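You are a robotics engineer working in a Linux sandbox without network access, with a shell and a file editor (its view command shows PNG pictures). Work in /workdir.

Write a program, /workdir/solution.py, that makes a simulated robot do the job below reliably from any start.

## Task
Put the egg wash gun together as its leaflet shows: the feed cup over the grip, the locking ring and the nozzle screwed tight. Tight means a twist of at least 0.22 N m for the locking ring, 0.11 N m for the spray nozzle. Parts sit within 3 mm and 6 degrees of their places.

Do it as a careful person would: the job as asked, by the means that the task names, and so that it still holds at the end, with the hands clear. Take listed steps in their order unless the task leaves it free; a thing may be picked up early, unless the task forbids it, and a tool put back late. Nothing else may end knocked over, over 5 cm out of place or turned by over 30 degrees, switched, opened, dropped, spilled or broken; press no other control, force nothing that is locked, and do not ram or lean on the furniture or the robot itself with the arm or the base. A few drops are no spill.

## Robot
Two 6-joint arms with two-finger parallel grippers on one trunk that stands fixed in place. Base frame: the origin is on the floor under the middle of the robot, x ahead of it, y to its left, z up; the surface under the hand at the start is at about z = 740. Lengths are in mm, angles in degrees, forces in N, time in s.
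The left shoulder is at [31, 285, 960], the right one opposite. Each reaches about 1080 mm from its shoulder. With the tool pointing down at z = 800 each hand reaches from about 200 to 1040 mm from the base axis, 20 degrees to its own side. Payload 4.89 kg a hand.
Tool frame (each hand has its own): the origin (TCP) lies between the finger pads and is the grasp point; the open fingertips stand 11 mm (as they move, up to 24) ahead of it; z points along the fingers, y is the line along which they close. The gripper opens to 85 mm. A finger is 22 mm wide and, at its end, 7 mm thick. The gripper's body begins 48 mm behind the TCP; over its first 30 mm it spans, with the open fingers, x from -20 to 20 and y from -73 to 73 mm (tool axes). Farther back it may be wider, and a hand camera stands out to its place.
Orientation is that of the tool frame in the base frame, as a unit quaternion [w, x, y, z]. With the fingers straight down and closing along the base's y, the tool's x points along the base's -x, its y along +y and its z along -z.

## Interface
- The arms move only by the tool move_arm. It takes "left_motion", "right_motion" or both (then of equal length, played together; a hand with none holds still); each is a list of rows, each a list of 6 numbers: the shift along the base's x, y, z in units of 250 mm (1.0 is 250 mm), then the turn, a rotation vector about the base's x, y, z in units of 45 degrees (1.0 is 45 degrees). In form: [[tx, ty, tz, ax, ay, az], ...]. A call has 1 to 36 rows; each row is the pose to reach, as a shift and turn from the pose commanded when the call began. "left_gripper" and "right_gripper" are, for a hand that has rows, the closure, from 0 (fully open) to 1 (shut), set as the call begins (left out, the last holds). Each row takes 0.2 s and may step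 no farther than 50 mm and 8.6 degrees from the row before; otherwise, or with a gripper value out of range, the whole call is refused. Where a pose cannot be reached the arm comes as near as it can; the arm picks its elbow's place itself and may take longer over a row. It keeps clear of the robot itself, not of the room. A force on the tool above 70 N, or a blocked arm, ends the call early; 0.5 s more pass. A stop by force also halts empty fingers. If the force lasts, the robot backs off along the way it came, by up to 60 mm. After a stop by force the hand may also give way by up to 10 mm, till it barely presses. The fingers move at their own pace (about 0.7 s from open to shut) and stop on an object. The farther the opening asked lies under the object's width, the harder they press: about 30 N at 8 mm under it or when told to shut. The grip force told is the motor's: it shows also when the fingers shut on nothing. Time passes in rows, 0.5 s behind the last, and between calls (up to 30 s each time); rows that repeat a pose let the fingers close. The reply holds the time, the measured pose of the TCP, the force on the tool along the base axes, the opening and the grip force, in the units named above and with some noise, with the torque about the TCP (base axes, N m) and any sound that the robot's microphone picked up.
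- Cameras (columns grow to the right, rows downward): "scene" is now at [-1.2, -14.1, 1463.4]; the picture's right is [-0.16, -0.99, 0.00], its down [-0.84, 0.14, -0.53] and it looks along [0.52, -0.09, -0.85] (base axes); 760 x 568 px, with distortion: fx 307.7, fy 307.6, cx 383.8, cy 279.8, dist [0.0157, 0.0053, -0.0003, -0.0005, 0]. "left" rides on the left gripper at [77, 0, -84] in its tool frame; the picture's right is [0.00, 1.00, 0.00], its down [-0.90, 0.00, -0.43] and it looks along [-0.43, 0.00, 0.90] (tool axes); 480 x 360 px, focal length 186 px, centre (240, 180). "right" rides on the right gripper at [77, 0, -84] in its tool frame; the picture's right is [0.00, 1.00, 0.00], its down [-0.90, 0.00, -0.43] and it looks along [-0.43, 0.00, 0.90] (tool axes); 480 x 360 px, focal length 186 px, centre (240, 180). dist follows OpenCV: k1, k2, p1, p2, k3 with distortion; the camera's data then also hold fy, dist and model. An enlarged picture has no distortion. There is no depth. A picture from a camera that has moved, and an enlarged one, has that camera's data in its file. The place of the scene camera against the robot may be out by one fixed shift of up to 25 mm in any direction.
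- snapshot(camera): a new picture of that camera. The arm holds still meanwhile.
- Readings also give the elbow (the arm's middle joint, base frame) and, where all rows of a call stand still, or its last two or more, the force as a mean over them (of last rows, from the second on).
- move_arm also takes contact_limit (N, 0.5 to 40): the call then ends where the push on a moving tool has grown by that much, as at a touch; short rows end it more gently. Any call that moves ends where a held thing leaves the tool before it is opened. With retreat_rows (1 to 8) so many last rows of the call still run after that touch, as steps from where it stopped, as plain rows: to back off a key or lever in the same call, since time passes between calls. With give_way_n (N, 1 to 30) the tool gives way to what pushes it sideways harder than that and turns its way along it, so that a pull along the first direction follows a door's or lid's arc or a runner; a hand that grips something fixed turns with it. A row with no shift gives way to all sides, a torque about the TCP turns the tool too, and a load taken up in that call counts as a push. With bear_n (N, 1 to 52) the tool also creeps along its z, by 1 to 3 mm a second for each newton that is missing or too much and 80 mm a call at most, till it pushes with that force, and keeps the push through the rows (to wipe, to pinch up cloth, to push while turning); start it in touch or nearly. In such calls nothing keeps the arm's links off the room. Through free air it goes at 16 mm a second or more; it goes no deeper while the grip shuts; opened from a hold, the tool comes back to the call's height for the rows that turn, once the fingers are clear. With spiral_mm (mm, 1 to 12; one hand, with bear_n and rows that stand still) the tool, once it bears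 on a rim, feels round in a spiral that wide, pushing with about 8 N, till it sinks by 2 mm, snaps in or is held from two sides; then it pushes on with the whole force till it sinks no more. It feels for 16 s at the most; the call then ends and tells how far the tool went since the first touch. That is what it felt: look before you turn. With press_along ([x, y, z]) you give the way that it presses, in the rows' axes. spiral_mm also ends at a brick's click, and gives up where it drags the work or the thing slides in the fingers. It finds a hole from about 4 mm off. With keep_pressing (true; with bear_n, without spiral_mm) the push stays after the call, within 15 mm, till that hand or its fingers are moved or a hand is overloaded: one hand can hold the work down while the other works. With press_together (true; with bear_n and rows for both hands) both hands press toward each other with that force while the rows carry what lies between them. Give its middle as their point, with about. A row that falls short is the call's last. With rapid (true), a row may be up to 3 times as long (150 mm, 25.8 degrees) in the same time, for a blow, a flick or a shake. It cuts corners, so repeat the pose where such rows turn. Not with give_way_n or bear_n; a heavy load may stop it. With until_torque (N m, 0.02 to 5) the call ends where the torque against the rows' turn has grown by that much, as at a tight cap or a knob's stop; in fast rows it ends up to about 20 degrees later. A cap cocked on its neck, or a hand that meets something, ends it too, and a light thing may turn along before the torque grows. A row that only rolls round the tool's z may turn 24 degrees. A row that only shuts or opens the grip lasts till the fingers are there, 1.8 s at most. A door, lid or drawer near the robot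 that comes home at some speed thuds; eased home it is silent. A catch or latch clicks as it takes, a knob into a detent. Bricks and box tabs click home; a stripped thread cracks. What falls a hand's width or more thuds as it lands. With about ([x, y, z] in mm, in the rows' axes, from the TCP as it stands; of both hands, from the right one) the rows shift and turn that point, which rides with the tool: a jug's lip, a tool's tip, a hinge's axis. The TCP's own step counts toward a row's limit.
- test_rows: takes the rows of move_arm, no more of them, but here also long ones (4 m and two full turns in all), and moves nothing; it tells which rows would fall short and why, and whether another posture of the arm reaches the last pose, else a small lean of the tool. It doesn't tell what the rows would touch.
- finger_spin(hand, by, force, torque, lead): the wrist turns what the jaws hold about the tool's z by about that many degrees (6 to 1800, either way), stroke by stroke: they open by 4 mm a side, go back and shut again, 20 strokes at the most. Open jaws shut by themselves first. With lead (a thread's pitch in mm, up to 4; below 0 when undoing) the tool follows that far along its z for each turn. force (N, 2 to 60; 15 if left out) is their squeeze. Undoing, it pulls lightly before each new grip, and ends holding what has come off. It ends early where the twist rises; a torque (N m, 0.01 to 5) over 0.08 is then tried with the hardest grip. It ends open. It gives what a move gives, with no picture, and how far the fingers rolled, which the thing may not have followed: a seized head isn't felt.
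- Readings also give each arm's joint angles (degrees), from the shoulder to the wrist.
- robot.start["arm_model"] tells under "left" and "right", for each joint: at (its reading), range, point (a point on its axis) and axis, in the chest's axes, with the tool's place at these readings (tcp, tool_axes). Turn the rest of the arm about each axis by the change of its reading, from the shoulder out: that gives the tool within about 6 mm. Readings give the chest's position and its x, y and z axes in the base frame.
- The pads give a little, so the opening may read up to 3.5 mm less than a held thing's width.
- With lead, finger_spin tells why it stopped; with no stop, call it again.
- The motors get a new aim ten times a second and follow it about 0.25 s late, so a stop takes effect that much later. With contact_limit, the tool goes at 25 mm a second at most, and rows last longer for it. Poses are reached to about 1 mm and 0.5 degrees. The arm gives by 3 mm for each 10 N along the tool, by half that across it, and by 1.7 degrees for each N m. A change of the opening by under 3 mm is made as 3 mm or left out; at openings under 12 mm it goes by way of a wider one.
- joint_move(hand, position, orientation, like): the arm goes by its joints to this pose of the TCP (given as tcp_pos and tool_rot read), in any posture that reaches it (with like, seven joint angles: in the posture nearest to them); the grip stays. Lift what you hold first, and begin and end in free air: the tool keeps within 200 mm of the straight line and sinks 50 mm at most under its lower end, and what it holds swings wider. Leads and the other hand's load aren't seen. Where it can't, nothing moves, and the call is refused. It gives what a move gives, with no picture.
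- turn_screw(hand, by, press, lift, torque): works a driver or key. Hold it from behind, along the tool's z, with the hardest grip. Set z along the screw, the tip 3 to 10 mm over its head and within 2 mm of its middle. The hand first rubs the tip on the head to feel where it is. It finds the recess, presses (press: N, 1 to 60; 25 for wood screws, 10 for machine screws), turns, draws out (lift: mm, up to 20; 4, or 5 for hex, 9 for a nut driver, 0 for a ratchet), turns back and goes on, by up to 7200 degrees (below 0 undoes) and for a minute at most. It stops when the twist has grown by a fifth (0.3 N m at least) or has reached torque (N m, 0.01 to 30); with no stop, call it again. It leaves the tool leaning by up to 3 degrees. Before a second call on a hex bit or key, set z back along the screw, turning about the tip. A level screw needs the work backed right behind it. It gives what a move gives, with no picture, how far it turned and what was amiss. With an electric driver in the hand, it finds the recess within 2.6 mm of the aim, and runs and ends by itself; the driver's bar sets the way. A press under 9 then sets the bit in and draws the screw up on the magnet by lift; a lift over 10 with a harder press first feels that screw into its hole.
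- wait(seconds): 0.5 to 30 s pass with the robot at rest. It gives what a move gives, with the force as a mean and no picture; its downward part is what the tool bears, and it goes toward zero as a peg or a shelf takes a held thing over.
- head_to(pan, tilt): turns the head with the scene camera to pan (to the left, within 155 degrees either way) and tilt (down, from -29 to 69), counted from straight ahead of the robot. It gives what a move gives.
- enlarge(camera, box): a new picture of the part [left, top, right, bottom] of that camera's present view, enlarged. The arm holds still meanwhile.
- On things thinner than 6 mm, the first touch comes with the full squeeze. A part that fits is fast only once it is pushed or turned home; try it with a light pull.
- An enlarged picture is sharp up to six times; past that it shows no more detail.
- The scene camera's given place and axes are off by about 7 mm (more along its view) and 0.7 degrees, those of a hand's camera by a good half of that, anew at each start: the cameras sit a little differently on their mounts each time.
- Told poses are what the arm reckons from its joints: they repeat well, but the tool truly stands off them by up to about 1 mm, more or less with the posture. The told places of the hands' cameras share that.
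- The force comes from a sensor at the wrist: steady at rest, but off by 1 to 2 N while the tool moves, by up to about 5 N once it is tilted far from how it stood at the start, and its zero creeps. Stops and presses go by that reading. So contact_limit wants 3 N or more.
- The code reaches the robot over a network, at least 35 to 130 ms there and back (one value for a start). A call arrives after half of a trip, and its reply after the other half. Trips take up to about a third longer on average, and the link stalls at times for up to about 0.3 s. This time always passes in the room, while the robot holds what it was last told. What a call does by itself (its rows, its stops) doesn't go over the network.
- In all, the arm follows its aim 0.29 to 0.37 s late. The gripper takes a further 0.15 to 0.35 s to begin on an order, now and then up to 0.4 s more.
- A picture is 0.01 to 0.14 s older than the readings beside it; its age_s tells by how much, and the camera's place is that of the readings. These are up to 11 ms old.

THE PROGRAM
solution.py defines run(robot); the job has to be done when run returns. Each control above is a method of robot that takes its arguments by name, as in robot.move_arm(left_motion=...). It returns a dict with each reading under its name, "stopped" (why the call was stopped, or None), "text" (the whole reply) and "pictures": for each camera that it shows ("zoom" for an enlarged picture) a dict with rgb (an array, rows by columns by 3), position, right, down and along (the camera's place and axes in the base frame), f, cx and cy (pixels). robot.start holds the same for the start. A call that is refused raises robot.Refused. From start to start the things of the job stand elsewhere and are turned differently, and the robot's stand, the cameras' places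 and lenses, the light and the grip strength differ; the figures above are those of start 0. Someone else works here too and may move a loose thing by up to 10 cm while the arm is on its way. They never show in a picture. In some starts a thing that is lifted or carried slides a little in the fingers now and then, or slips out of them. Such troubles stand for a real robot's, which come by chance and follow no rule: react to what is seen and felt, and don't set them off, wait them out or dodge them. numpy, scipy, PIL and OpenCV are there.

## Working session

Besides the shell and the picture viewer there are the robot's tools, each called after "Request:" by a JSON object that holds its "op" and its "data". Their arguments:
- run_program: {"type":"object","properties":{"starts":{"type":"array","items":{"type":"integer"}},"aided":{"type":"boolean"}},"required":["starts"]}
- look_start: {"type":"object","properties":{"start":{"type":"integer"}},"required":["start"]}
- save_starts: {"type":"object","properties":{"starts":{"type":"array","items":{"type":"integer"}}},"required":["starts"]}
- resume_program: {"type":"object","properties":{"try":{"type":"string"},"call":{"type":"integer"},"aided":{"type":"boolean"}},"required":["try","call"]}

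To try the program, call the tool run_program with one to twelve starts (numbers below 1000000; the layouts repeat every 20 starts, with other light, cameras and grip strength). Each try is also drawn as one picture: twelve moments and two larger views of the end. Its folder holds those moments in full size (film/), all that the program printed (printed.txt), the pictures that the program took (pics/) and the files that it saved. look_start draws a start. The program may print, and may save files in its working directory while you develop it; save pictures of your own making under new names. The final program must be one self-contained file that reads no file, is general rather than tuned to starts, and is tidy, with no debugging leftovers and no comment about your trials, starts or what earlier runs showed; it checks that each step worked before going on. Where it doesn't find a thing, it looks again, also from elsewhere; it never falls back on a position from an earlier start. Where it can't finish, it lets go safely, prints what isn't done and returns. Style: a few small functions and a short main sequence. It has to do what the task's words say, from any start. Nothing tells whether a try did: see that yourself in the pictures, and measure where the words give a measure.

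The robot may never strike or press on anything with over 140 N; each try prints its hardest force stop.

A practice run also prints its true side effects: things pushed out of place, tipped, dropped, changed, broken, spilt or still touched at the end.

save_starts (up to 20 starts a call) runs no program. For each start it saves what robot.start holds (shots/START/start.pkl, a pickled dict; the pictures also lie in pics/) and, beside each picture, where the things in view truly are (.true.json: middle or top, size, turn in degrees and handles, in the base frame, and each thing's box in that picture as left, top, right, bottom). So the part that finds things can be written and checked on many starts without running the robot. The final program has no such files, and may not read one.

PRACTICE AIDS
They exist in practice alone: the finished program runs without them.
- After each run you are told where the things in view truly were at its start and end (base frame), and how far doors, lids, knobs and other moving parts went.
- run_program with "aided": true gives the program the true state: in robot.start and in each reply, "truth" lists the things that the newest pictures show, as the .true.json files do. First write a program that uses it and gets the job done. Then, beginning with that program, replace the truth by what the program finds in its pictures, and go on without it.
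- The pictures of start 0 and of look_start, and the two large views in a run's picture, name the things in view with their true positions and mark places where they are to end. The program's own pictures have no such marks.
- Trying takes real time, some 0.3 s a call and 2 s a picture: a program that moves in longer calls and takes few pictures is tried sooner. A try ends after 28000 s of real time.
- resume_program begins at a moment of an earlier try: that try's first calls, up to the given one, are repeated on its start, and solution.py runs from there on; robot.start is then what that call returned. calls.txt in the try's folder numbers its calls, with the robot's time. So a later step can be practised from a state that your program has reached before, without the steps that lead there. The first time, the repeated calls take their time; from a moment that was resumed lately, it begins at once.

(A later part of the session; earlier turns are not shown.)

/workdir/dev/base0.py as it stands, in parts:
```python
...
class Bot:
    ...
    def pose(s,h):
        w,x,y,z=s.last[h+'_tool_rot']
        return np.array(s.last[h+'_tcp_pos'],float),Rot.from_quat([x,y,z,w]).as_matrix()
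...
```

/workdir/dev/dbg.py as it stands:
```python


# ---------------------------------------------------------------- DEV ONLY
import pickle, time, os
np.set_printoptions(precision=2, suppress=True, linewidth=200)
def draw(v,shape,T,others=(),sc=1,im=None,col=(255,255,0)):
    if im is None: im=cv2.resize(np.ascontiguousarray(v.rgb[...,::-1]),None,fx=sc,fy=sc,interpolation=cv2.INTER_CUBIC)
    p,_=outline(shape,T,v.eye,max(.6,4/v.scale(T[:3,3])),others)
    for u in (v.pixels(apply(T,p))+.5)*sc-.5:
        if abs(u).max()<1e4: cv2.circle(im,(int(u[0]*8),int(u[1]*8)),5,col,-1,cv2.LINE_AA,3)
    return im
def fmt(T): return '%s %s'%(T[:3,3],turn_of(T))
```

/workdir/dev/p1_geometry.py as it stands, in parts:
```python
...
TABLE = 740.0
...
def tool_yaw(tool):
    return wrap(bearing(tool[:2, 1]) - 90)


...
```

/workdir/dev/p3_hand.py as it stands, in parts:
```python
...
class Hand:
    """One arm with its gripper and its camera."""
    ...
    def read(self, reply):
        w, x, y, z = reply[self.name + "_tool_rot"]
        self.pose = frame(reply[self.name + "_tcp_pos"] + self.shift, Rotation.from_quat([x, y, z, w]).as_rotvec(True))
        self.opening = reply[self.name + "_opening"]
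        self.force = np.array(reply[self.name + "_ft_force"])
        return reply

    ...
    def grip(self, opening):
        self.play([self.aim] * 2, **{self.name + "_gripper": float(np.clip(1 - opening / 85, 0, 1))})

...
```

```bash
cd /workdir && ls shots/0 shots/0/pics; python3 -c "
import json,glob
for f in sorted(glob.glob('shots/0/pics/*scene*.true.json')):
    d=json.load(open(f))
    for t in (d if isinstance(d,list) else d.get('things',d)): print(t)
"; cat runs/008_start0/calls.txt | head -20; cat runs/008_start0/printed.txt | head -120
```

```text
shots/0:
pics
start.pkl

shots/0/pics:
000_left.json
000_left.png
000_left.true.json
000_right.json
000_right.png
000_right.true.json
000_scene.json
000_scene.png
000_scene.true.json
{'name': 'spray gun body', 'centre': [525.0, -2.0, 786.0], 'size': [196.0, 68.0, 92.0], 'yaw': -35.0, 'tilt': 0, 'foot_top_z': [740.0, 832.0], 'box': [323, 213, 377, 284]}
{'name': 'gun piston', 'centre': [365.0, 196.0, 766.0], 'size': [20.0, 20.0, 53.0], 'yaw': -56.0, 'tilt': 0, 'foot_top_z': [740.0, 793.0], 'box': [276, 305, 287, 318]}
{'name': 'piston spring', 'centre': [545.0, -281.0, 750.0], 'size': [15.0, 14.0, 20.0], 'yaw': -166.0, 'tilt': 0, 'foot_top_z': [740.0, 760.0], 'box': [444, 232, 449, 239]}
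{'name': 'pump barrel', 'centre': [380.0, -41.0, 776.0], 'size': [34.0, 34.0, 72.0], 'yaw': -70.0, 'tilt': 0, 'foot_top_z': [740.0, 812.0], 'box': [367, 281, 381, 301]}
{'name': 'feed cup', 'centre': [302.0, -53.0, 765.0], 'size': [119.0, 50.0, 50.0], 'yaw': 84.0, 'tilt': 0, 'foot_top_z': [740.0, 790.0], 'box': [358, 306, 408, 333]}
{'name': 'swirl valve', 'centre': [409.0, 223.0, 748.0], 'size': [13.0, 13.0, 17.0], 'yaw': 9.0, 'tilt': 0, 'foot_top_z': [740.0, 757.0], 'box': [268, 297, 274, 303]}
{'name': 'locking ring', 'centre': [484.0, -166.0, 751.0], 'size': [50.0, 50.0, 22.0], 'yaw': -179.0, 'tilt': 0, 'foot_top_z': [740.0, 761.0], 'box': [404, 248, 421, 266]}
{'name': 'spray nozzle', 'centre': [392.0, 114.0, 754.0], 'size': [28.0, 28.0, 36.0], 'yaw': -101.0, 'tilt': 90, 'foot_top_z': [740.0, 768.0], 'box': [305, 293, 321, 304]}
{'name': 'leaflet', 'centre': [801.0, -113.0, 873.0], 'size': [420.0, 193.0, 265.0], 'yaw': -82.0, 'tilt': 0, 'foot_top_z': [740.0, 1005.0], 'box': [293, 82, 447, 219]}
1 1.6 s move_arm
2 4.5 s move_arm
3 5.8 s move_arm
4 8.2 s move_arm
5 9.5 s move_arm
6 9.5 s snapshot
7 13.1 s move_arm
8 14.4 s move_arm
9 14.5 s enlarge
10 17.8 s move_arm
11 17.9 s enlarge
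12 20.0 s move_arm
13 20.1 s enlarge
14 23.4 s move_arm
15 23.6 s enlarge
16 27.1 s move_arm
17 27.1 s enlarge
18 29.3 s move_arm
19 29.3 s enlarge
20 31.5 s move_arm
      #6 snapshot None ['taken']
  cal 0.82 1.0 [473.69  40.33 749.82] [  0.     0.   -35.29]
  cal 0.78 1.0 [482.72  38.04 749.5 ] [  0.     0.   -35.25]
  cal 0.82 1.0 [482.46  38.15 750.3 ] [  0.    0.  -35.3]
  cal 0.73 1.0 [473.38  40.43 750.46] [  0.     0.   -35.37]
  cal 0.55 0.85 [468.53  32.64 750.19] [  0.     0.   -35.18]
  cal 0.75 0.97 [468.91  32.75 749.99] [  0.     0.   -35.26]
cal [ -5.49   1.53  11.85   0.09   0.16  -0.24 476.51  32.92] 0.1462402417793612
piston
      #21 snapshot None ['taken']
      #24 snapshot None ['taken']
   found 0.75 0.92 [364.92 196.04 740.  ] [  0.   0. -56.] truth [365. 196. 740.] [  0.   0. -56.]
   at grasp #27 p [364.5 196.4  62.6] err [-0.42  0.36  0.31] yaw 0.0 F [-0.5  0.3  0.3] M [-0.05, -0.08, 0.02] op 29.7 0.0
   closed #28 p [364.5 196.4  62.6] err [-0.42  0.36  0.31] yaw 0.0 F [-0.4 -0.3  0. ] M [0.03, -0.07, 0.01] op 8.1 30.2
    held 0.85 [ 1.01 -0.37  0.3 ] [ 0.07 -0.52  0.  ]
   lifted #30 p [364.8 196.2 162.8] err [-0.12  0.16  0.51] yaw 0.0 F [-0.4  0.  -0.7] M [0.02, -0.06, 0.02] op 8.1 29.6
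    lifted 0.88 [ 1.02 -0.4   0.36] [-0.   -0.58  0.  ]
   gun 0.49 [476.41  32.83 739.77] [  0.     0.   -35.12] was [476.51  32.92 740.  ] [  0.     0.   -35.26]
   entry #37 p [476.   32.2 158.8] err [ 0.   -0.38  0.2 ] yaw 0.0 F [-0.6 -0.1 -0.2] M [0.01, -0.11, 0.01] op 8.1 29.5
    entry 0.88 [ 0.65 -0.38  0.11] [-0.07 -0.05  0.  ]
      #39 move_arm stopped in row 10 (left hand): the force on the tool changed by as much as was asked; the commanded pose now lies on the row's line, as far along as the tool got ["stopped in row 10 (left hand): the force on the tool changed by as much as was asked; the commanded pose now lies on the row's line, as far along as the tool got"]
   down #39 p [476.5  32.3 128.8] err [0. 0. 0.] yaw 0.0 F [-0.5  0.1  0.7] M [-0.04, -0.12, 0.01] op 8.1 29.7
    part z 66.2024384535265
    down 0.56 [-0.17 -0.5   0.55] [-0.46  0.57  0.  ]
   open #41 p [476.5  32.3 128.8] err [0. 0. 0.] yaw 0.0 F [-0.7 -0.2  0.3] M [0.02, -0.1, 0.01] op 21.6 0.1
    {'name': 'gun piston', 'centre': [476.0, 32.0, 832.0], 'size': [20.0, 20.0, 53.0], 'yaw': -56.0, 'tilt': 0, 'foot_top_z': [806.0, 859.0]} {'name': 'spray gun body', 'centre': [525.0, -2.0, 786.0], 'size': [196.0, 68.0, 92.0], 'yaw': -35.0, 'tilt': 0, 'foot_top_z': [740.0, 832.0]}
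spring
      #45 snapshot None ['taken']
      #49 snapshot None ['taken']
   found 0.54 0.53 [ 546.19 -281.56  740.  ] [  -0.   -0. -166.] truth [ 545. -281.  740.] [  -0.   -0. -166.]
   at grasp #52 p [ 545.6 -281.2   32. ] err [-0.59  0.36 -0.18] yaw 0.0 F [-0.7 -0.4  0.2] M [0.06, -0.1, 0.03] op 36.7 0.0
   closed #53 p [ 545.6 -281.2   32. ] err [-0.59  0.36 -0.18] yaw 0.0 F [-0.8 -0.4  0. ] M [0.06, -0.11, 0.03] op 14.8 14.5
    held 0.65 [-0.32  0.15 -0.05] [-0.11  0.19  0.  ]
   lifted #55 p [ 545.6 -281.2  131.7] err [-0.59  0.36 -0.48] yaw 0.0 F [-0.3 -0.1 -0.4] M [0.04, -0.03, 0.01] op 14.8 14.3
    lifted 0.62 [-0.21 -0.22 -0.16] [-0.15 -0.02  0.  ]
   gun 0.5 [476.33  32.62 739.91] [  0.     0.   -35.04] was [476.41  32.83 740.  ] [  0.     0.   -35.12]
   entry #62 p [475.   32.6 152.1] err [-0.74  0.1   0.1 ] yaw 0.0 F [-0.2  0.2  0.2] M [-0.02, -0.04, 0.03] op 14.8 14.1
    entry 0.61 [-0.2  -0.22 -0.24] [-0.14 -0.04  0.  ]
   down #64 p [475.4  32.4 117.8] err [-0.34 -0.1  -0.2 ] yaw 0.0 F [-0.7  0.4 -0.1] M [-0.05, -0.1, 0.02] op 14.8 14.0
    part z 85.80195061131201
    down 0.54 [ 0.17 -0.17 -0.24] [-0.07 -0.09  0.  ]
   open #66 p [475.4  32.4 117.9] err [-0.34 -0.1  -0.1 ] yaw 0.0 F [-0.6 -0.1  0.2] M [0.02, -0.09, 0.01] op 28.3 0.0
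    {'name': 'piston spring', 'centre': [475.0, 32.0, 821.0], 'size': [15.0, 14.0, 20.0], 'yaw': -170.0, 'tilt': 0, 'foot_top_z': [811.0, 831.0]} {'name': 'spray gun body', 'centre': [525.0, -2.0, 786.0], 'size': [196.0, 68.0, 92.0], 'yaw': -35.0, 'tilt': 0, 'foot_top_z': [740.0, 832.0]}
pump barrel
      #70 snapshot None ['taken']
      #74 snapshot None ['taken']
   found 0.53 0.84 [380.72 -41.2  740.  ] [  0.     0.   -69.54] truth [380. -41. 740.] [  0.   0. -70.]
   at grasp #77 p [380.1 -40.9  67.3] err [-0.62  0.3   0.24] yaw 20.4 F [-0.5 -0.3  0.4] M [0.04, -0.07, 0.02] op 40.3 0.1
   closed #78 p [380.  -40.8  67.3] err [-0.72  0.4   0.24] yaw 20.4 F [-0.8  0.1  0.3] M [0.06, -0.02, 0.02] op 17.9 27.2
    held 0.64 [0.11 0.14 0.04] [0.27 0.53 0.32]
   lifted #80 p [380.2 -40.7 167.4] err [-0.52  0.5   0.34] yaw 20.4 F [-0.4 -0.2 -1.6] M [0.04, -0.07, -0.01] op 17.9 27.3
    lifted 0.77 [0.23 0.02 0.26] [0.14 0.4  0.64]
   gun 0.53 [476.44  32.67 739.91] [  0.     0.   -34.96] was [476.33  32.62 740.  ] [  0.     0.   -35.04]
   entry #87 p [475.3  33.  187.1] err [-0.62  0.15 -0.2 ] yaw -5.0 F [-0.7  0.3 -1.2] M [-0.04, -0.11, 0.01] op 17.9 26.6
    entry 0.65 [-0.56  0.15  0.87] [ 0.06  0.54 -0.69]
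      #89 move_arm stopped in row 13 (left hand): the force on the tool changed by as much as was asked; the commanded pose now lies on the row's line, as far along as the tool got ["stopped in row 13 (left hand): the force on the tool changed by as much as was asked; the commanded pose now lies on the row's line, as far along as the tool got"]
   down #89 p [475.9  32.8 143.8] err [0. 0. 0.] yaw -5.0 F [-0.6 -0.3  0.3] M [0.07, -0.09, 0.02] op 17.9 27.6
    part z 76.49908912790829
    down 0.72 [ 0.17 -0.08  0.44] [0.01 0.38 0.15]
   open #91 p [475.8  32.8 143.8] err [-0.1  0.   0. ] yaw -5.0 F [-0.3 -0.1  0.4] M [0.02, -0.05, 0.03] op 31.6 0.0
    {'name': 'pump barrel', 'centre': [476.0, 33.0, 853.0], 'size': [34.0, 34.0, 72.0], 'yaw': -95.0, 'tilt': 0, 'foot_top_z': [817.0, 889.0]} {'name': 'spray gun body', 'centre': [525.0, -2.0, 786.0], 'size': [196.0, 68.0, 92.0], 'yaw': -35.0, 'tilt': 0, 'foot_top_z': [740.0, 832.0]}
locking ring
      #95 snapshot None ['taken']
      #99 snapshot None ['taken']
   found 0.64 0.96 [ 484.13 -165.84  740.  ] [  -0.   -0. -179.] truth [ 484. -166.  740.] [  -0.   -0. -179.]
   at grasp #102 p [ 484.  -165.7   27.8] err [-0.13  0.14  0.25] yaw -0.2 F [-0.8  0.2 -0.2] M [-0.02, -0.1, 0.01] op 71.7 0.1
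   closed #103 p [ 484.  -165.7   27.8] err [-0.13  0.14  0.25] yaw -0.2 F [-0.5 -0.3  0.3] M [0.03, -0.07, 0.01] op 49.6 24.3
    held 0.75 [ 0.44 -0.2   0.81] [0.03 0.45 0.  ]
   lifted #105 p [ 483.7 -165.5  127.7] err [-0.43  0.34  0.15] yaw -0.2 F [-0.8 -0.1 -0.9] M [0.01, -0.1, 0.02] op 49.6 23.7
    lifted 0.73 [ 0.57 -0.22  0.75] [-0.03  0.36  0.  ]
   gun 0.86 [476.26  32.62 740.29] [  0.     0.   -35.01] was [476.44  32.67 740.  ] [  0.     0.   -34.96]
   entry #112 p [475.9  32.8 180.6] err [-0.23  0.23 -0.2 ] yaw -0.2 F [-0.4  0.1 -0.2] M [-0.03, -0.07, 0.02] op 49.6 24.3
    entry 0.72 [ 0.42 -0.16  0.75] [ 0.06  0.67 -0.  ]
      #114 move_arm stopped in row 19 (left hand): the force on the tool changed by as much as was asked; the commanded pose now lies on the row's line, as far along as the tool got ["stopped in row 19 (left hand): the force on the tool changed by as much as was asked; the commanded pose now lies on the row's line, as far along as the tool got"]
   down #114 p [475.8  32.6 113.5] err [0. 0. 0.] yaw -0.1 F [ 0.2 -0.1  0.9] M [0.0, -0.03, 0.04] op 49.6 25.0
    part z 85.70038933247247
    down 0.42 [-0.12  0.31  0.74] [-0.23  0.14  0.  ]
      #116 finger_spin None ['fingers rolled: 720.0', 'strokes: 5']
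time: 200.3
   spun #116 p [476.6  32.8 109.7] err [0. 0. 0.] yaw -179.5 F [-0.5 -0.1  0.2] M [0.01, -0.08, 0.01] op 73.6 0.1
{'name': 'locking ring', 'centre': [476.0, 33.0, 832.0], 'size': [50.0, 50.0, 22.0], 'yaw': -178.0, 'tilt': 0, 'foot_top_z': [822.0, 843.0]} {'name': 'spray gun body', 'centre': [525.0, -2.0, 786.0], 'size': [196.0, 68.0, 92.0], 'yaw': -35.0, 'tilt': 0, 'foot_top_z': [740.0, 832.0]}
      #118 finger_spin the twist at the wrist rose to the torque asked for ['fingers rolled: 361.0', 'strokes: 5', 'stopped: the twist at the wrist rose to the torque asked for']
time: 250.8
   spun #118 p [475.8  33.  108.4] err [0. 0. 0.] yaw -18.2 F [-0.7  0.1 -0.6] M [-0.04, -0.1, 0.01] op 73.6 0.0
{'name': 'locking ring', 'centre': [477.0, 32.0, 830.0], 'size': [50.0, 50.0, 22.0], 'yaw': 161.0, 'tilt': 0, 'foot_top_z': [820.0, 841.0]} {'name': 'spray gun body', 'centre': [524.0, -5.0, 786.0], 'size': [196.0, 68.0, 92.0], 'yaw': -38.0, 'tilt': 0, 'foot_top_z': [740.0, 832.0]}
      #120 finger_spin the twist at the wrist rose to the torque asked for ['fingers rolled: 0.0', 'strokes: 2', 'stopped: the twist at the wrist rose to the torque asked for']
time: 264.8
   spun #120 p [475.7  33.5 108.6] err [0. 0. 0.] yaw -19.5 F [-0.7  0.  -0.1] M [-0.01, -0.1, 0.0] op 73.6 0.1
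{'name': 'locking ring', 'centre': [478.0, 33.0, 830.0], 'size': [50.0, 50.0, 22.0], 'yaw': 160.0, 'tilt': 0, 'foot_top_z': [820.0, 841.0]} {'name': 'spray gun body', 'centre': [524.0, -6.0, 786.0], 'size': [196.0, 68.0, 92.0], 'yaw': -40.0, 'tilt': 0, 'foot_top_z': [740.0, 832.0]}
   open #122 p [475.7  33.5 108.6] err [0. 0. 0.] yaw -19.5 F [-0.6 -0.2 -0.2] M [0.03, -0.08, 0.0] op 64.7 0.1
    {'name': 'locking ring', 'centre': [478.0, 33.0, 830.0], 'size': [50.0, 50.0, 22.0], 'yaw': 160.0, 'tilt': 0, 'foot_top_z': [820.0, 841.0]} {'name': 'spray gun body', 'centre': [524.0, -6.0, 786.0], 'size': [196.0, 68.0, 92.0], 'yaw': -40.0, 'tilt': 0, 'foot_top_z': [740.0, 832.0]}
feed cup
      #126 snapshot None ['taken']
      #130 snapshot None ['taken']
   found 0.49 0.68 [298.28 -97.34 740.  ] [ 0.    0.   84.57] truth [297.33 -97.46 740.  ] [ 0.  0. 84.]
   at grasp #133 p [304.2 -31.7  35.3] err [-0.32 -0.06  0.22] yaw 84.3 F [-0.5 -0.5  0. ] M [0.06, -0.09, 0.01] op 69.7 0.0
   closed #134 p [304.2 -31.7  35.5] err [-0.32 -0.06  0.42] yaw 84.3 F [-0.9  0.   0.7] M [0.02, -0.08, 0.0] op 49.3 30.3
    held 0 [-0.  0.  0.] [-0. -0. -0.]
   lifted #136 p [304.5 -31.5 135.7] err [-0.02  0.14  0.62] yaw 84.3 F [-0.1 -0.5 -0.5] M [0.07, -0.02, -0.01] op 49.3 29.2
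    lifted 0 [ 0. -0. -0.] [0. 0. 0.]
   gun 0.42 [476.06  32.63 740.27] [  0.     0.   -36.03] was [476.26  32.62 740.  ] [  0.     0.   -34.96]
   entry #143 p [529.9  -5.7 172.4] err [-0.01 -0.33  0.4 ] yaw -35.1 F [-0.1  0.2 -0.4] M [-0.04, -0.01, 0.02] op 49.3 30.0
    entry 0 [0. 0. 0.] [ 0. -0. -0.]
      #145 move_arm stopped in row 8 (left hand): the force on the tool changed by as much as was asked; the commanded pose now lies on the row's line, as far along as the tool got ["stopped in row 8 (left hand): the force on the tool changed by as much as was asked; the commanded pose now lies on the row's line, as far along as the tool got"]
   down #145 p [530.5  -5.5 152.4] err [0. 0. 0.] yaw -35.3 F [ 0.4 -0.1 -0.4] M [-0.02, 0.01, 0.01] op 49.3 30.1
    part z 116.92080848002774
    down 0 [ 0. -0.  0.] [ 0.  0. -0.]
   open #147 p [530.4  -5.5 152.5] err [-0.1  0.   0.1] yaw -35.4 F [ 0.1 -0.2 -0.2] M [0.04, 0.02, 0.01] op 60.8 0.0
    {'name': 'feed cup', 'centre': [512.0, 4.0, 874.0], 'size': [119.0, 50.0, 50.0], 'yaw': -39.0, 'tilt': 12, 'foot_top_z': [836.0, 911.0]} {'name': 'spray gun body', 'centre': [524.0, -6.0, 786.0], 'size': [196.0, 68.0, 92.0], 'yaw': -40.0, 'tilt': 0, 'foot_top_z': [740.0, 832.0]}
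swirl valve
      #151 snapshot None ['taken']
      #155 snapshot None ['taken']
   found 0.64 0.97 [408.94 223.12 740.  ] [0. 0. 9.] truth [409. 223. 740.] [0. 0. 9.]
   at grasp #158 p [407.9 223.6  31.6] err [-1.04  0.48  0.38] yaw -0.2 F [-0.3  0.3  0.4] M [-0.04, -0.05, 0.0] op 34.7 0.0
   closed #159 p [407.9 223.6  31.6] err [-1.04  0.48  0.38] yaw -0.2 F [-0.1 -0.3  0.2] M [0.05, -0.03, -0.01] op 12.9 22.7
    held 0.85 [ 0.71 -0.2   0.72] [ 0.01 -0.65  0.  ]
   lifted #161 p [407.8 223.6 131.6] err [-1.14  0.48  0.38] yaw -0.2 F [-0.4 -0.3 -0.5] M [0.04, -0.06, 0.0] op 12.9 22.9
    lifted 0.84 [ 0.72 -0.19  0.76] [ 0.04 -0.86  0.  ]
   gun 0.34 [476.43  32.71 739.89] [  0.     0.   -34.74] was [476.06  32.63 740.  ] [  0.     0.   -34.96]
   entry #168 p [474.5  32.5 184.9] err [-0.89 -0.08  0.3 ] yaw -0.2 F [-0.4  0.  -0.1] M [0.0, -0.07, 0.01] op 12.9 22.7
```

View /workdir/start0/pics/000_scene.png

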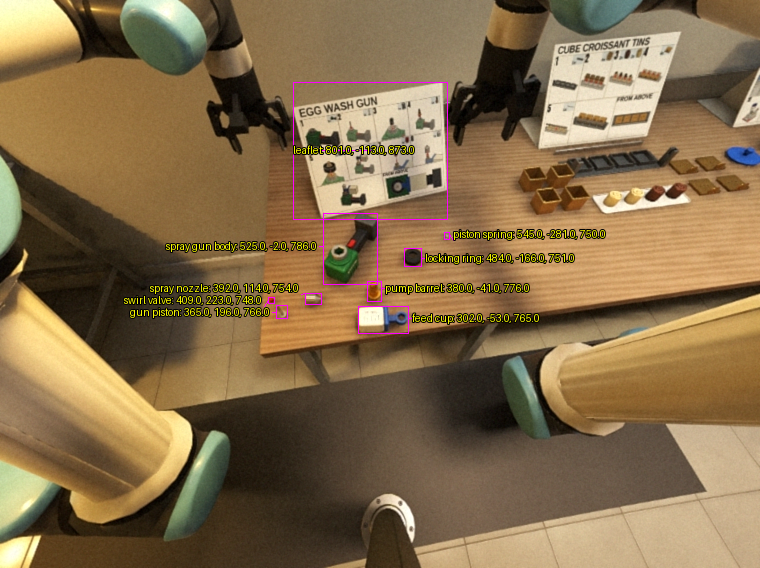

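```bash
cd /workdir && python3 -c "
import pickle,numpy as np
np.set_printoptions(precision=2,suppress=True)
s=pickle.load(open('shots/0/start.pkl','rb'))
print(s.keys())
for k,v in s['arm_model']['left'].items(): print(k,v)
for k,v in s['arm_model']['right'].items(): print(k,v)
"
cat > dev/x2.py <<'E'
def run(robot):
    h=Hand(robot,'left')
    def say(tag,r=None):
        r=h.read(robot.wait(seconds=0.5)); print(tag,'yaw %.1f'%tool_yaw(h.pose),h.pose[:3,3]-(0,0,TABLE),h.force,r['left_wrist_torque'],h.opening,[ (t['name'][:6],t['yaw']) for t in r.get('truth') or [] if t['name'] in('locking ring','spray gun body')])
    def turn(a,step=20,**k):
        n=int(abs(a)/step+.999); rows=[[0,0,0,0,0,a*(i+1)/n/45] for i in range(n)]
        r=h.read(robot.move_arm(left_motion=rows,**k)); h.aim=h.pose
        ex=[l for l in r['text'].split('\n') if not l.startswith(('left','right','time','chest','head'))]
        if ex: print('   ',ex)
    def truth():
        r=robot.enlarge(camera='scene',box=[310,220,390,290]); print('   ',[(t['name'][:6],t['yaw'],t['centre']) for t in r['truth'] if t['name'] in('locking ring','spray gun body')])
    say('start'); turn(150); turn(150); say('back'); h.grip(0); say('grip')
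    turn(-150,bear_n=10); say('t'); turn(-130,bear_n=10); say('t'); truth()
    h.grip(64); turn(150); turn(130); h.grip(0); say('grip')
    for i in range(12):
        turn(-10,step=3,bear_n=18,keep_pressing=True); say('t%d'%i)
        if abs(robot.wait(seconds=.5)['left_wrist_torque'][2])>.45: break
    truth()
    for i in range(8):
        turn(4,step=2,bear_n=18,keep_pressing=True); say('u%d'%i)
    truth()
    for i in range(14):
        turn(-8,step=3,bear_n=35,keep_pressing=True); say('s%d'%i)
    truth()
E
cat dev/p1_geometry.py dev/p2_vision.py dev/p3_hand.py dev/dbg.py dev/x2.py > solution.py
```

```text
dict_keys(['stopped', 'text', 'time', 'left_tcp_pos', 'left_tool_rot', 'left_ft_force', 'left_wrist_torque', 'left_opening', 'left_grip_force', 'left_joint angles', 'left_elbow', 'right_tcp_pos', 'right_tool_rot', 'right_ft_force', 'right_wrist_torque', 'right_opening', 'right_grip_force', 'right_joint angles', 'right_elbow', 'chest position', 'chest axes', 'head pan, tilt', 'pictures', 'arm_model'])
at [11.94, 16.7, 0.0, 85.99, 102.73, 89.99, 11.9]
range [[-170.0, 170.0], [-95.0, 112.0], [0.0, 0.0], [2.0, 164.0], [-66.0, 273.0], [-170.0, 170.0], [-175.0, 175.0]]
point [[60.0, 420.0, 0.0], [31.5, 285.0, 0.0], [31.5, 285.0, 0.0], [178.1, 387.9, 407.1], [552.2, 308.8, 320.9], [525.9, 184.5, 320.9], [623.8, 163.8, 221.0]]
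axis [[0.0, 0.0, -1.0], [0.2068, 0.9784, 0.0], [0.0, 0.0, 0.0], [0.2068, 0.9784, 0.0], [-0.2068, -0.9784, 0.0], [0.9784, -0.2068, 0.0006], [-0.0005, 0.0002, 1.0]]
slides [False, False, False, False, False, False, False]
tcp [623.9, 163.8, 79.0]
tool_axes [[-1.0, 0.0006, -0.0005], [0.0006, 1.0, -0.0002], [0.0005, -0.0002, -1.0]]
at [1.98, -7.48, 0.0, 102.35, 94.89, 89.99, 1.97]
range [[-170.0, 170.0], [-95.0, 112.0], [0.0, 0.0], [2.0, 164.0], [-66.0, 273.0], [-170.0, 170.0], [-175.0, 175.0]]
point [[60.0, -420.0, 0.0], [55.2, -282.1, 0.0], [55.2, -282.1, 0.0], [4.5, -414.9, 421.4], [394.8, -401.4, 388.1], [390.4, -274.5, 388.1], [490.4, -271.1, 288.1]]
axis [[0.0, 0.0, 1.0], [-0.0345, 0.9994, 0.0], [0.0, 0.0, 0.0], [-0.0345, 0.9994, 0.0], [0.0345, -0.9994, 0.0], [-0.9994, -0.0345, -0.0002], [0.0002, 0.0002, -1.0]]
slides [False, False, False, False, False, False, False]
tcp [490.4, -271.0, 146.1]
tool_axes [[-1.0, 0.0, -0.0002], [0.0, 1.0, 0.0002], [0.0002, 0.0002, -1.0]]
```

Request:
{"op": "resume_program", "data": {"try": "008_start0", "call": 116, "aided": true}}

```text
start 0: the program ran to its end; ended at 322 s after 99 calls; force stops 0; side effects: gun barrel is still touched; gun nut is still touched; picture: runs/009_start0/film.png
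truly, at the start (base frame, mm): spray gun body middle [525.0, -2.0, 786.0], turned -35.0 degrees; gun piston middle [365.0, 196.0, 766.0], turned -56.0 degrees; piston spring middle [545.0, -281.0, 750.0], turned -166.0 degrees; pump barrel middle [380.0, -41.0, 776.0], turned -70.0 degrees; feed cup middle [302.0, -53.0, 765.0], turned 84.0 degrees; swirl valve middle [409.0, 223.0, 748.0], turned 9.0 degrees; locking ring middle [484.0, -166.0, 751.0], turned -179.0 degrees; spray nozzle middle [392.0, 114.0, 754.0], turned -101.0 degrees; leaflet middle [801.0, -113.0, 873.0], turned -82.0 degrees
truly, at the end (base frame, mm): spray gun body middle [524.0, -3.0, 786.0], turned -37.0 degrees; pump barrel middle [477.0, 33.0, 853.0], turned -101.0 degrees; feed cup middle [302.0, -53.0, 765.0], turned 84.0 degrees; swirl valve middle [409.0, 223.0, 748.0], turned 9.0 degrees; locking ring middle [477.0, 33.0, 830.0], turned 143.0 degrees; spray nozzle middle [392.0, 114.0, 754.0], turned -101.0 degrees; leaflet middle [801.0, -113.0, 873.0], turned -82.0 degrees; cube tin middle [615.0, -610.0, 767.0], turned -90.0 degrees; cube tin middle [615.0, -702.0, 767.0], turned -90.0 degrees; cube tin middle [715.0, -610.0, 767.0], turned -90.0 degrees
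y ', -36.0), ('lockin', 163.0)]
u2 yaw 11.6 [477.   33.3 101. ] [-9.1  6.2 21.5] [-0.29, -0.46, -0.42] 49.3 [('spray ', -36.0), ('lockin', 166.0)]
u3 yaw 15.6 [477.   33.4 101. ] [-3.7  2.8 13.8] [-0.57, -1.03, -0.45] 49.3 [('spray ', -36.0), ('lockin', 170.0)]
u4 yaw 19.7 [477.   33.4 101. ] [-9.7  5.6 22.6] [0.1, -0.12, -0.25] 49.3 [('spray ', -36.0), ('lockin', 174.0)]
u5 yaw 23.8 [477.   33.4 101. ] [-8.   5.1 20.5] [-0.74, -1.2, -0.32] 49.3 [('spray ', -36.0), ('lockin', 178.0)]
u6 yaw 28.1 [477.   33.5 101. ] [-9.5  8.6 22.7] [-0.12, -0.37, -0.08] 49.6 [('spray ', -36.0), ('lockin', -178.0)]
u7 yaw 31.8 [477.   33.5 101.1] [-6.5  7.  19.7] [0.01, -0.22, -0.18] 49.3 [('spray ', -36.0), ('lockin', -174.0)]
    [('spray ', -36.0, [525.0, -2.0, 786.0]), ('lockin', -174.0, [476.0, 33.0, 830.0])]
s0 yaw 25.1 [477.   33.2 100.9] [-17.9  11.   44.2] [-0.01, -0.17, 0.48] 49.3 [('spray ', -36.0), ('lockin', 179.0)]
s1 yaw 17.6 [477.1  33.1 100.9] [-12.6   8.   42.3] [-0.09, -0.36, 0.67] 49.3 [('spray ', -36.0), ('lockin', 172.0)]
s2 yaw 9.6 [477.1  33.  100.9] [-2.1  1.5 31.7] [0.66, 0.84, 0.78] 49.3 [('spray ', -36.0), ('lockin', 165.0)]
s3 yaw 1.9 [477.3  32.9 100.9] [-7.4  4.8 32.1] [-0.39, -1.03, 0.75] 49.3 [('spray ', -36.0), ('lockin', 158.0)]
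s4 yaw -5.7 [477.5  32.8 100.9] [-3.   2.4 33.4] [0.49, 0.66, 0.96] 49.3 [('spray ', -36.0), ('lockin', 153.0)]
s5 yaw -14.1 [478.   32.5 101.3] [-3.1  1.6 29.6] [-0.04, -0.69, 0.74] 49.6 [('spray ', -36.0), ('lockin', 148.0)]
s6 yaw -22.1 [478.8  32.  100.8] [-1.   2.3 31.2] [-0.28, -0.77, 0.58] 50.1 [('spray ', -36.0), ('lockin', 148.0)]
s7 yaw -30.1 [479.1  31.8 100.9] [ 0.9 -1.2 32.5] [0.19, -0.27, 0.78] 49.6 [('spray ', -36.0), ('lockin', 147.0)]
s8 yaw -37.9 [479.2  31.3 100.9] [-2.2  0.1 34.9] [-0.29, -0.27, 0.87] 49.6 [('spray ', -37.0), ('lockin', 146.0)]
s9 yaw -46.3 [479.3  30.6 101. ] [-0.2 -3.  31.6] [-0.57, -0.52, 0.76] 50.1 [('spray ', -37.0), ('lockin', 146.0)]
s10 yaw -54.5 [479.2  30.  100.9] [-1.5 -1.8 35.1] [-0.73, -0.06, 0.89] 49.6 [('spray ', -37.0), ('lockin', 145.0)]
s11 yaw -61.8 [478.9  29.6 100.9] [ 1.2 -8.1 32.6] [-0.19, 0.06, 0.98] 49.6 [('spray ', -37.0), ('lockin', 144.0)]
s12 yaw -69.9 [478.2  29.  101.1] [ 0.  -6.8 33.9] [-0.33, 0.18, 0.89] 49.6 [('spray ', -37.0), ('lockin', 144.0)]
s13 yaw -78.2 [477.6  29.3 100.9] [-1.3 -9.3 31.2] [-0.09, 0.18, 0.79] 50.1 [('spray ', -37.0), ('lockin', 143.0)]
    [('spray ', -37.0, [524.0, -3.0, 786.0]), ('lockin', 143.0, [477.0, 33.0, 830.0])]
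```

```bash
cd /workdir && head -34 runs/009_start0/printed.txt | cut -c1-260
```

```text
start yaw -179.5 [476.7  32.6 109.9] [-0.4 -0.3  0.3] [0.04, -0.08, -0.01] 73.6 [('spray ', -35.0), ('lockin', -178.0)]
back yaw 120.1 [476.4  32.9 109.8] [-0.2 -0.4  0. ] [0.05, -0.03, 0.0] 73.6 [('spray ', -35.0), ('lockin', -178.0)]
grip yaw 120.1 [475.9  32.6 109.7] [-3.5  0.3  0.7] [0.03, -0.08, -0.01] 50.1 [('spray ', -35.0), ('lockin', -178.0)]
t yaw -29.5 [475.8  32.9 108.9] [-4.6  1.4  7.3] [0.01, -0.02, 0.03] 50.1 [('spray ', -35.0), ('lockin', 33.0)]
t yaw -159.9 [475.9  32.8 108.1] [-6.1  2.3  9.7] [0.07, -0.03, 0.03] 50.1 [('spray ', -35.0), ('lockin', -98.0)]
    [('spray ', -35.0, [525.0, -2.0, 786.0]), ('lockin', -98.0, [476.0, 33.0, 831.0])]
grip yaw 120.4 [476.3  32.3 104.8] [-1.6 -3.5 -0.2] [0.09, -0.22, 0.0] 50.1 [('spray ', -35.0), ('lockin', -97.0)]
t0 yaw 110.4 [476.2  32.3 103. ] [-4.3 -0.4 16.6] [-0.09, 0.09, 0.04] 50.1 [('spray ', -35.0), ('lockin', -107.0)]
t1 yaw 100.5 [475.9  32.2 102.4] [-5.  -0.5 18.6] [0.01, 0.11, 0.05] 50.1 [('spray ', -35.0), ('lockin', -116.0)]
t2 yaw 90.3 [476.1  32.1 101.7] [-7.6  0.  17.7] [0.07, 0.02, 0.02] 50.1 [('spray ', -35.0), ('lockin', -126.0)]
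t3 yaw 80.5 [476.   32.2 101.5] [-7.9 -0.2 17.4] [0.09, 0.01, 0.04] 50.1 [('spray ', -35.0), ('lockin', -136.0)]
t4 yaw 70.5 [476.1  32.2 100.9] [-9.3  0.5 18.5] [-0.14, -0.25, 0.06] 50.1 [('spray ', -35.0), ('lockin', -146.0)]
t5 yaw 61.1 [476.   32.2 100.9] [-8.5  0.7 18.8] [-0.06, 0.22, 0.32] 50.1 [('spray ', -35.0), ('lockin', -156.0)]
t6 yaw 51.0 [475.9  32.3 100.9] [-8.  -0.4 15.5] [0.0, -0.48, 0.38] 50.1 [('spray ', -35.0), ('lockin', -166.0)]
t7 yaw 40.9 [475.8  32.3 100.8] [-9.3  0.3 19.1] [0.22, -0.03, 0.31] 50.1 [('spray ', -35.0), ('lockin', -176.0)]
t8 yaw 30.9 [475.9  32.5 100.8] [-12.9   5.9  19.2] [-0.62, -1.4, 0.27] 50.1 [('spray ', -35.0), ('lockin', 175.0)]
t9 yaw 21.2 [476.   33.1 101.1] [-11.8   5.2  22.4] [0.07, 0.04, 0.47] 49.6 [('spray ', -36.0), ('lockin', 168.0)]
t10 yaw 11.3 [476.5  33.3 101. ] [-9.6  5.2 22.5] [0.05, -0.08, 0.53] 49.3 [('spray ', -36.0), ('lockin', 166.0)]
t11 yaw 1.8 [476.7  33.3 101. ] [-6.   1.7 19.8] [0.39, 0.47, 0.7] 49.3 [('spray ', -36.0), ('lockin', 158.0)]
    [('spray ', -36.0, [525.0, -2.0, 786.0]), ('lockin', 158.0, [476.0, 33.0, 830.0])]
u0 yaw 3.6 [476.8  33.3 101. ] [-6.3  3.9 22.3] [0.26, 0.29, -0.53] 49.3 [('spray ', -36.0), ('lockin', 159.0)]
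u1 yaw 7.5 [476.9  33.3 101. ] [-4.8  2.3 20.2] [0.67, 0.83, -0.3] 49.3 [('spray ', -36.0), ('lockin', 163.0)]
u2 yaw 11.6 [477.   33.3 101. ] [-9.1  6.2 21.5] [-0.29, -0.46, -0.42] 49.3 [('spray ', -36.0), ('lockin', 166.0)]
u3 yaw 15.6 [477.   33.4 101. ] [-3.7  2.8 13.8] [-0.57, -1.03, -0.45] 49.3 [('spray ', -36.0), ('lockin', 170.0)]
u4 yaw 19.7 [477.   33.4 101. ] [-9.7  5.6 22.6] [0.1, -0.12, -0.25] 49.3 [('spray ', -36.0), ('lockin', 174.0)]
u5 yaw 23.8 [477.   33.4 101. ] [-8.   5.1 20.5] [-0.74, -1.2, -0.32] 49.3 [('spray ', -36.0), ('lockin', 178.0)]
u6 yaw 28.1 [477.   33.5 101. ] [-9.5  8.6 22.7] [-0.12, -0.37, -0.08] 49.6 [('spray ', -36.0), ('lockin', -178.0)]
u7 yaw 31.8 [477.   33.5 101.1] [-6.5  7.  19.7] [0.01, -0.22, -0.18] 49.3 [('spray ', -36.0), ('lockin', -174.0)]
    [('spray ', -36.0, [525.0, -2.0, 786.0]), ('lockin', -174.0, [476.0, 33.0, 830.0])]
s0 yaw 25.1 [477.   33.2 100.9] [-17.9  11.   44.2] [-0.01, -0.17, 0.48] 49.3 [('spray ', -36.0), ('lockin', 179.0)]
s1 yaw 17.6 [477.1  33.1 100.9] [-12.6   8.   42.3] [-0.09, -0.36, 0.67] 49.3 [('spray ', -36.0), ('lockin', 172.0)]
s2 yaw 9.6 [477.1  33.  100.9] [-2.1  1.5 31.7] [0.66, 0.84, 0.78] 49.3 [('spray ', -36.0), ('lockin', 165.0)]
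s3 yaw 1.9 [477.3  32.9 100.9] [-7.4  4.8 32.1] [-0.39, -1.03, 0.75] 49.3 [('spray ', -36.0), ('lockin', 158.0)]
s4 yaw -5.7 [477.5  32.8 100.9] [-3.   2.4 33.4] [0.49, 0.66, 0.96] 49.3 [('spray ', -36.0), ('lockin', 153.0)]
```

```bash
cd /workdir && cat > dev/x2.py <<'E'
def run(robot):
    h=Hand(robot,'left')
    def say(tag,r=None):
        r=h.read(robot.wait(seconds=0.6)); print(tag,'yaw %.1f'%tool_yaw(h.pose),h.pose[:3,3]-(0,0,TABLE),h.force,r['left_wrist_torque'],h.opening,[ (t['name'][:6],t['yaw']) for t in r.get('truth') or [] if t['name'] in('locking ring','spray gun body')])
    def turn(a,step=20,dz=0,**k):
        n=int(abs(a)/step+.999); rows=[[0,0,dz/250,0,0,a*(i+1)/n/45] for i in range(n)]
        r=h.read(robot.move_arm(left_motion=rows,**k)); h.aim=h.pose
        ex=[l for l in r['text'].split('\n') if not l.startswith(('left','right','time','chest','head'))]
        if ex: print('   ',ex)
    def truth():
        r=robot.enlarge(camera='scene',box=[310,220,390,290]); print('   ',[(t['name'][:6],t['yaw'],t['centre']) for t in r['truth'] if t['name'] in('locking ring','spray gun body')])
    say('start'); truth(); h.grip(0); say('grip')
    turn(.01,dz=-3); say('press')
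    for i in range(4):
        turn(-2,step=1); say('t%d'%i)
    for i in range(12):
        turn(3,step=1); say('u%d'%i)
    for i in range(12):
        turn(-3,step=1); say('t%d'%i)
    truth()
E
cat dev/p1_geometry.py dev/p2_vision.py dev/p3_hand.py dev/dbg.py dev/x2.py > solution.py
```

```text
(no output)
```

Request:
{"op": "resume_program", "data": {"try": "008_start0", "call": 118, "aided": true}}

```text
start 0: the program crashed; ended at 255 s after 5 calls; force stops 0; side effects: gun nut is still touched; picture: runs/010_start0/film.png
truly, at the start (base frame, mm): spray gun body middle [525.0, -2.0, 786.0], turned -35.0 degrees; gun piston middle [365.0, 196.0, 766.0], turned -56.0 degrees; piston spring middle [545.0, -281.0, 750.0], turned -166.0 degrees; pump barrel middle [380.0, -41.0, 776.0], turned -70.0 degrees; feed cup middle [302.0, -53.0, 765.0], turned 84.0 degrees; swirl valve middle [409.0, 223.0, 748.0], turned 9.0 degrees; locking ring middle [484.0, -166.0, 751.0], turned -179.0 degrees; spray nozzle middle [392.0, 114.0, 754.0], turned -101.0 degrees; leaflet middle [801.0, -113.0, 873.0], turned -82.0 degrees
truly, at the end (base frame, mm): spray gun body middle [524.0, -5.0, 786.0], turned -38.0 degrees; pump barrel middle [477.0, 32.0, 853.0], turned -98.0 degrees; feed cup middle [302.0, -53.0, 765.0], turned 84.0 degrees; swirl valve middle [409.0, 223.0, 748.0], turned 9.0 degrees; locking ring middle [477.0, 32.0, 830.0], turned 161.0 degrees; spray nozzle middle [392.0, 114.0, 754.0], turned -101.0 degrees; leaflet middle [801.0, -113.0, 873.0], turned -82.0 degrees; cube tin middle [615.0, -610.0, 767.0], turned -90.0 degrees; cube tin middle [615.0, -702.0, 767.0], turned -90.0 degrees; cube tin middle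 [715.0, -610.0, 767.0], turned -90.0 degrees
start yaw -18.2 [475.8  32.9 108.6] [-0.4  0.   0.1] [-0.01, -0.06, 0.01] 73.6 [('spray ', -38.0), ('lockin', 161.0)]
    [('spray ', -38.0, [524.0, -5.0, 786.0]), ('lockin', 161.0, [477.0, 32.0, 830.0])]
grip yaw -18.2 [475.8  32.9 108.8] [-1.5  1.1  0.8] [-0.33, -0.03, 0.07] 49.6 [('spray ', -38.0), ('lockin', 161.0)]
Traceback (most recent call last):
  File "solution.py", line 390, in run
    turn(.01,dz=-3); say('press')
    ~~~~^^^^^^^^^^^
  File "solution.py", line 384, in turn
    r=h.read(robot.move_arm(left_motion=rows,**k)); h.aim=h.pose
             ~~~~~~~~~~~~~~^^^^^^^^^^^^^^^^^^^^^^
Refused: the rows must be a list of 1 to 36 entries
```

```bash
cd /workdir && head -20 runs/010_start0/printed.txt | cut -c1-200
```

```text
start yaw -18.2 [475.8  32.9 108.6] [-0.4  0.   0.1] [-0.01, -0.06, 0.01] 73.6 [('spray ', -38.0), ('lockin', 161.0)]
    [('spray ', -38.0, [524.0, -5.0, 786.0]), ('lockin', 161.0, [477.0, 32.0, 830.0])]
grip yaw -18.2 [475.8  32.9 108.8] [-1.5  1.1  0.8] [-0.33, -0.03, 0.07] 49.6 [('spray ', -38.0), ('lockin', 161.0)]
Traceback (most recent call last):
  File "solution.py", line 390, in run
    turn(.01,dz=-3); say('press')
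    ~~~~^^^^^^^^^^^
  File "solution.py", line 384, in turn
    r=h.read(robot.move_arm(left_motion=rows,**k)); h.aim=h.pose
             ~~~~~~~~~~~~~~^^^^^^^^^^^^^^^^^^^^^^
Refused: the rows must be a list of 1 to 36 entries
```

```bash
cd /workdir && sed -i 's/n=int(abs(a)\/step+.999)/n=max(1,int(abs(a)\/step+.999))/' dev/x2.py && cat dev/p1_geometry.py dev/p2_vision.py dev/p3_hand.py dev/dbg.py dev/x2.py > solution.py
```

```text
(no output)
```

Request:
{"op": "resume_program", "data": {"try": "008_start0", "call": 118, "aided": true}}

```text
start 0: the program ran to its end; ended at 326 s after 63 calls; force stops 0; side effects: gun nut is still touched; picture: runs/011_start0/film.png
truly, at the start (base frame, mm): spray gun body middle [525.0, -2.0, 786.0], turned -35.0 degrees; gun piston middle [365.0, 196.0, 766.0], turned -56.0 degrees; piston spring middle [545.0, -281.0, 750.0], turned -166.0 degrees; pump barrel middle [380.0, -41.0, 776.0], turned -70.0 degrees; feed cup middle [302.0, -53.0, 765.0], turned 84.0 degrees; swirl valve middle [409.0, 223.0, 748.0], turned 9.0 degrees; locking ring middle [484.0, -166.0, 751.0], turned -179.0 degrees; spray nozzle middle [392.0, 114.0, 754.0], turned -101.0 degrees; leaflet middle [801.0, -113.0, 873.0], turned -82.0 degrees
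truly, at the end (base frame, mm): spray gun body middle [524.0, -5.0, 786.0], turned -39.0 degrees; pump barrel middle [477.0, 32.0, 853.0], turned -98.0 degrees; feed cup middle [302.0, -53.0, 765.0], turned 84.0 degrees; swirl valve middle [409.0, 223.0, 748.0], turned 9.0 degrees; locking ring middle [478.0, 32.0, 830.0], turned 160.0 degrees; spray nozzle middle [392.0, 114.0, 754.0], turned -101.0 degrees; leaflet middle [801.0, -113.0, 873.0], turned -82.0 degrees; cube tin middle [615.0, -610.0, 767.0], turned -90.0 degrees; cube tin middle [615.0, -702.0, 767.0], turned -90.0 degrees; cube tin middle [715.0, -610.0, 767.0], turned -90.0 degrees
0), ('lockin', 161.0)]
u3 yaw -15.1 [475.9  32.9 107. ] [-0.8 -0.1  3.1] [-0.12, -0.13, -0.42] 49.6 [('spray ', -38.0), ('lockin', 162.0)]
u4 yaw -11.7 [476.   32.8 106.9] [ 0.5 -0.3  1.6] [-0.01, -0.18, -0.31] 49.6 [('spray ', -38.0), ('lockin', 165.0)]
u5 yaw -8.8 [476.   32.7 107. ] [ 0.  -0.5  1.8] [-0.02, -0.13, -0.25] 49.6 [('spray ', -38.0), ('lockin', 167.0)]
u6 yaw -5.7 [476.   32.6 107. ] [-1.2 -0.1  3.5] [-0.06, -0.04, -0.14] 49.6 [('spray ', -38.0), ('lockin', 171.0)]
u7 yaw -2.3 [475.8  32.4 107. ] [-0.2 -1.1  3.2] [0.34, -0.05, -0.13] 49.6 [('spray ', -38.0), ('lockin', 174.0)]
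u8 yaw 0.7 [475.8  32.3 107. ] [-0.9 -0.4  3.5] [0.03, -0.1, -0.08] 49.6 [('spray ', -38.0), ('lockin', 177.0)]
u9 yaw 3.6 [475.8  32.3 107. ] [-0.4 -0.7  3. ] [0.01, -0.04, -0.03] 49.6 [('spray ', -38.0), ('lockin', 180.0)]
u10 yaw 6.7 [475.8  32.2 107. ] [-1.1 -4.   3.3] [0.1, -0.09, -0.04] 49.6 [('spray ', -38.0), ('lockin', -177.0)]
u11 yaw 9.6 [475.8  32.2 107. ] [-1.  -3.8  2.8] [0.07, -0.06, -0.04] 49.6 [('spray ', -38.0), ('lockin', -174.0)]
t0 yaw 6.8 [475.8  32.3 107. ] [-0.9 -3.2  2.6] [0.04, -0.06, 0.01] 49.6 [('spray ', -38.0), ('lockin', -177.0)]
t1 yaw 3.8 [475.8  32.4 107. ] [-0.6 -3.4  2.8] [0.06, -0.02, 0.02] 49.6 [('spray ', -38.0), ('lockin', 180.0)]
t2 yaw 1.3 [475.8  32.4 107. ] [-0.5  0.2  3.5] [-0.05, -0.01, 0.08] 49.6 [('spray ', -38.0), ('lockin', 177.0)]
t3 yaw -1.9 [475.8  32.5 107. ] [ 0.1 -0.2  2.6] [-0.1, 0.07, 0.13] 49.6 [('spray ', -38.0), ('lockin', 174.0)]
t4 yaw -4.9 [475.8  32.6 106.9] [-1.2  0.2  4.4] [0.01, -0.06, 0.16] 49.6 [('spray ', -38.0), ('lockin', 171.0)]
t5 yaw -7.8 [475.9  32.7 106.9] [-0.8  0.   3.3] [0.02, -0.07, 0.23] 49.6 [('spray ', -38.0), ('lockin', 169.0)]
t6 yaw -10.6 [475.8  32.8 106.8] [-1.3  0.8  3.9] [-0.13, -0.07, 0.32] 49.6 [('spray ', -38.0), ('lockin', 167.0)]
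t7 yaw -13.6 [475.8  32.9 106.6] [-0.1  0.6  3.3] [0.07, 0.03, 0.36] 49.6 [('spray ', -38.0), ('lockin', 166.0)]
t8 yaw -16.4 [475.8  32.9 106.8] [ 0.6 -0.4  3.5] [0.41, -0.05, 0.31] 49.6 [('spray ', -38.0), ('lockin', 164.0)]
t9 yaw -19.3 [475.9  33.1 106.7] [ 0.4 -1.2  1.9] [0.32, -0.18, 0.35] 49.6 [('spray ', -39.0), ('lockin', 161.0)]
t10 yaw -22.4 [475.9  33.2 106.5] [-0.6  0.   2.9] [-0.15, -0.02, 0.48] 49.6 [('spray ', -39.0), ('lockin', 161.0)]
t11 yaw -25.2 [476.   33.3 106.3] [0.1 1.8 2.1] [0.18, -0.22, 0.36] 49.6 [('spray ', -39.0), ('lockin', 160.0)]
    [('spray ', -39.0, [524.0, -5.0, 786.0]), ('lockin', 160.0, [477.0, 32.0, 830.0])]
```

```bash
cd /workdir && head -20 runs/011_start0/printed.txt | cut -c1-200
```

```text
start yaw -18.2 [475.8  32.9 108.6] [-0.8 -0.4 -0.1] [0.05, -0.12, 0.01] 73.6 [('spray ', -38.0), ('lockin', 161.0)]
    [('spray ', -38.0, [524.0, -5.0, 786.0]), ('lockin', 161.0, [477.0, 32.0, 830.0])]
grip yaw -18.2 [475.8  32.9 108.8] [-1.1 -0.6  0. ] [-0.21, -0.08, 0.05] 49.6 [('spray ', -38.0), ('lockin', 161.0)]
press yaw -18.2 [475.8  32.9 108.7] [-2.7  1.9  7.8] [-0.11, -0.01, 0.11] 49.6 [('spray ', -38.0), ('lockin', 161.0)]
t0 yaw -19.7 [475.7  33.  108.5] [-2.1  1.4  7.7] [0.12, -0.03, 0.35] 49.6 [('spray ', -38.0), ('lockin', 161.0)]
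t1 yaw -21.6 [476.2  32.9 108.3] [-1.2  0.4  6.1] [0.06, -0.02, 0.38] 49.6 [('spray ', -38.0), ('lockin', 161.0)]
t2 yaw -23.4 [476.1  32.9 107.9] [1.1 0.1 5.8] [-0.11, 0.01, 0.4] 49.6 [('spray ', -38.0), ('lockin', 161.0)]
t3 yaw -25.4 [476.   33.  107.8] [1.3 0.2 4.3] [0.14, -0.11, 0.42] 49.6 [('spray ', -39.0), ('lockin', 161.0)]
u0 yaw -23.9 [476.2  32.8 107.6] [-0.4  0.1  3.9] [0.19, -0.16, -0.26] 49.6 [('spray ', -39.0), ('lockin', 161.0)]
u1 yaw -20.6 [476.   33.1 107.3] [-0.5  1.3  4.4] [-0.26, 0.04, -0.21] 49.6 [('spray ', -38.0), ('lockin', 161.0)]
u2 yaw -18.1 [476.2  32.9 107.1] [ 2.6 -0.8  2.7] [0.16, -0.19, -0.34] 49.6 [('spray ', -38.0), ('lockin', 161.0)]
u3 yaw -15.1 [475.9  32.9 107. ] [-0.8 -0.1  3.1] [-0.12, -0.13, -0.42] 49.6 [('spray ', -38.0), ('lockin', 162.0)]
u4 yaw -11.7 [476.   32.8 106.9] [ 0.5 -0.3  1.6] [-0.01, -0.18, -0.31] 49.6 [('spray ', -38.0), ('lockin', 165.0)]
u5 yaw -8.8 [476.   32.7 107. ] [ 0.  -0.5  1.8] [-0.02, -0.13, -0.25] 49.6 [('spray ', -38.0), ('lockin', 167.0)]
u6 yaw -5.7 [476.   32.6 107. ] [-1.2 -0.1  3.5] [-0.06, -0.04, -0.14] 49.6 [('spray ', -38.0), ('lockin', 171.0)]
u7 yaw -2.3 [475.8  32.4 107. ] [-0.2 -1.1  3.2] [0.34, -0.05, -0.13] 49.6 [('spray ', -38.0), ('lockin', 174.0)]
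u8 yaw 0.7 [475.8  32.3 107. ] [-0.9 -0.4  3.5] [0.03, -0.1, -0.08] 49.6 [('spray ', -38.0), ('lockin', 177.0)]
u9 yaw 3.6 [475.8  32.3 107. ] [-0.4 -0.7  3. ] [0.01, -0.04, -0.03] 49.6 [('spray ', -38.0), ('lockin', 180.0)]
u10 yaw 6.7 [475.8  32.2 107. ] [-1.1 -4.   3.3] [0.1, -0.09, -0.04] 49.6 [('spray ', -38.0), ('lockin', -177.0)]
u11 yaw 9.6 [475.8  32.2 107. ] [-1.  -3.8  2.8] [0.07, -0.06, -0.04] 49.6 [('spray ', -38.0), ('lockin', -174.0)]
```

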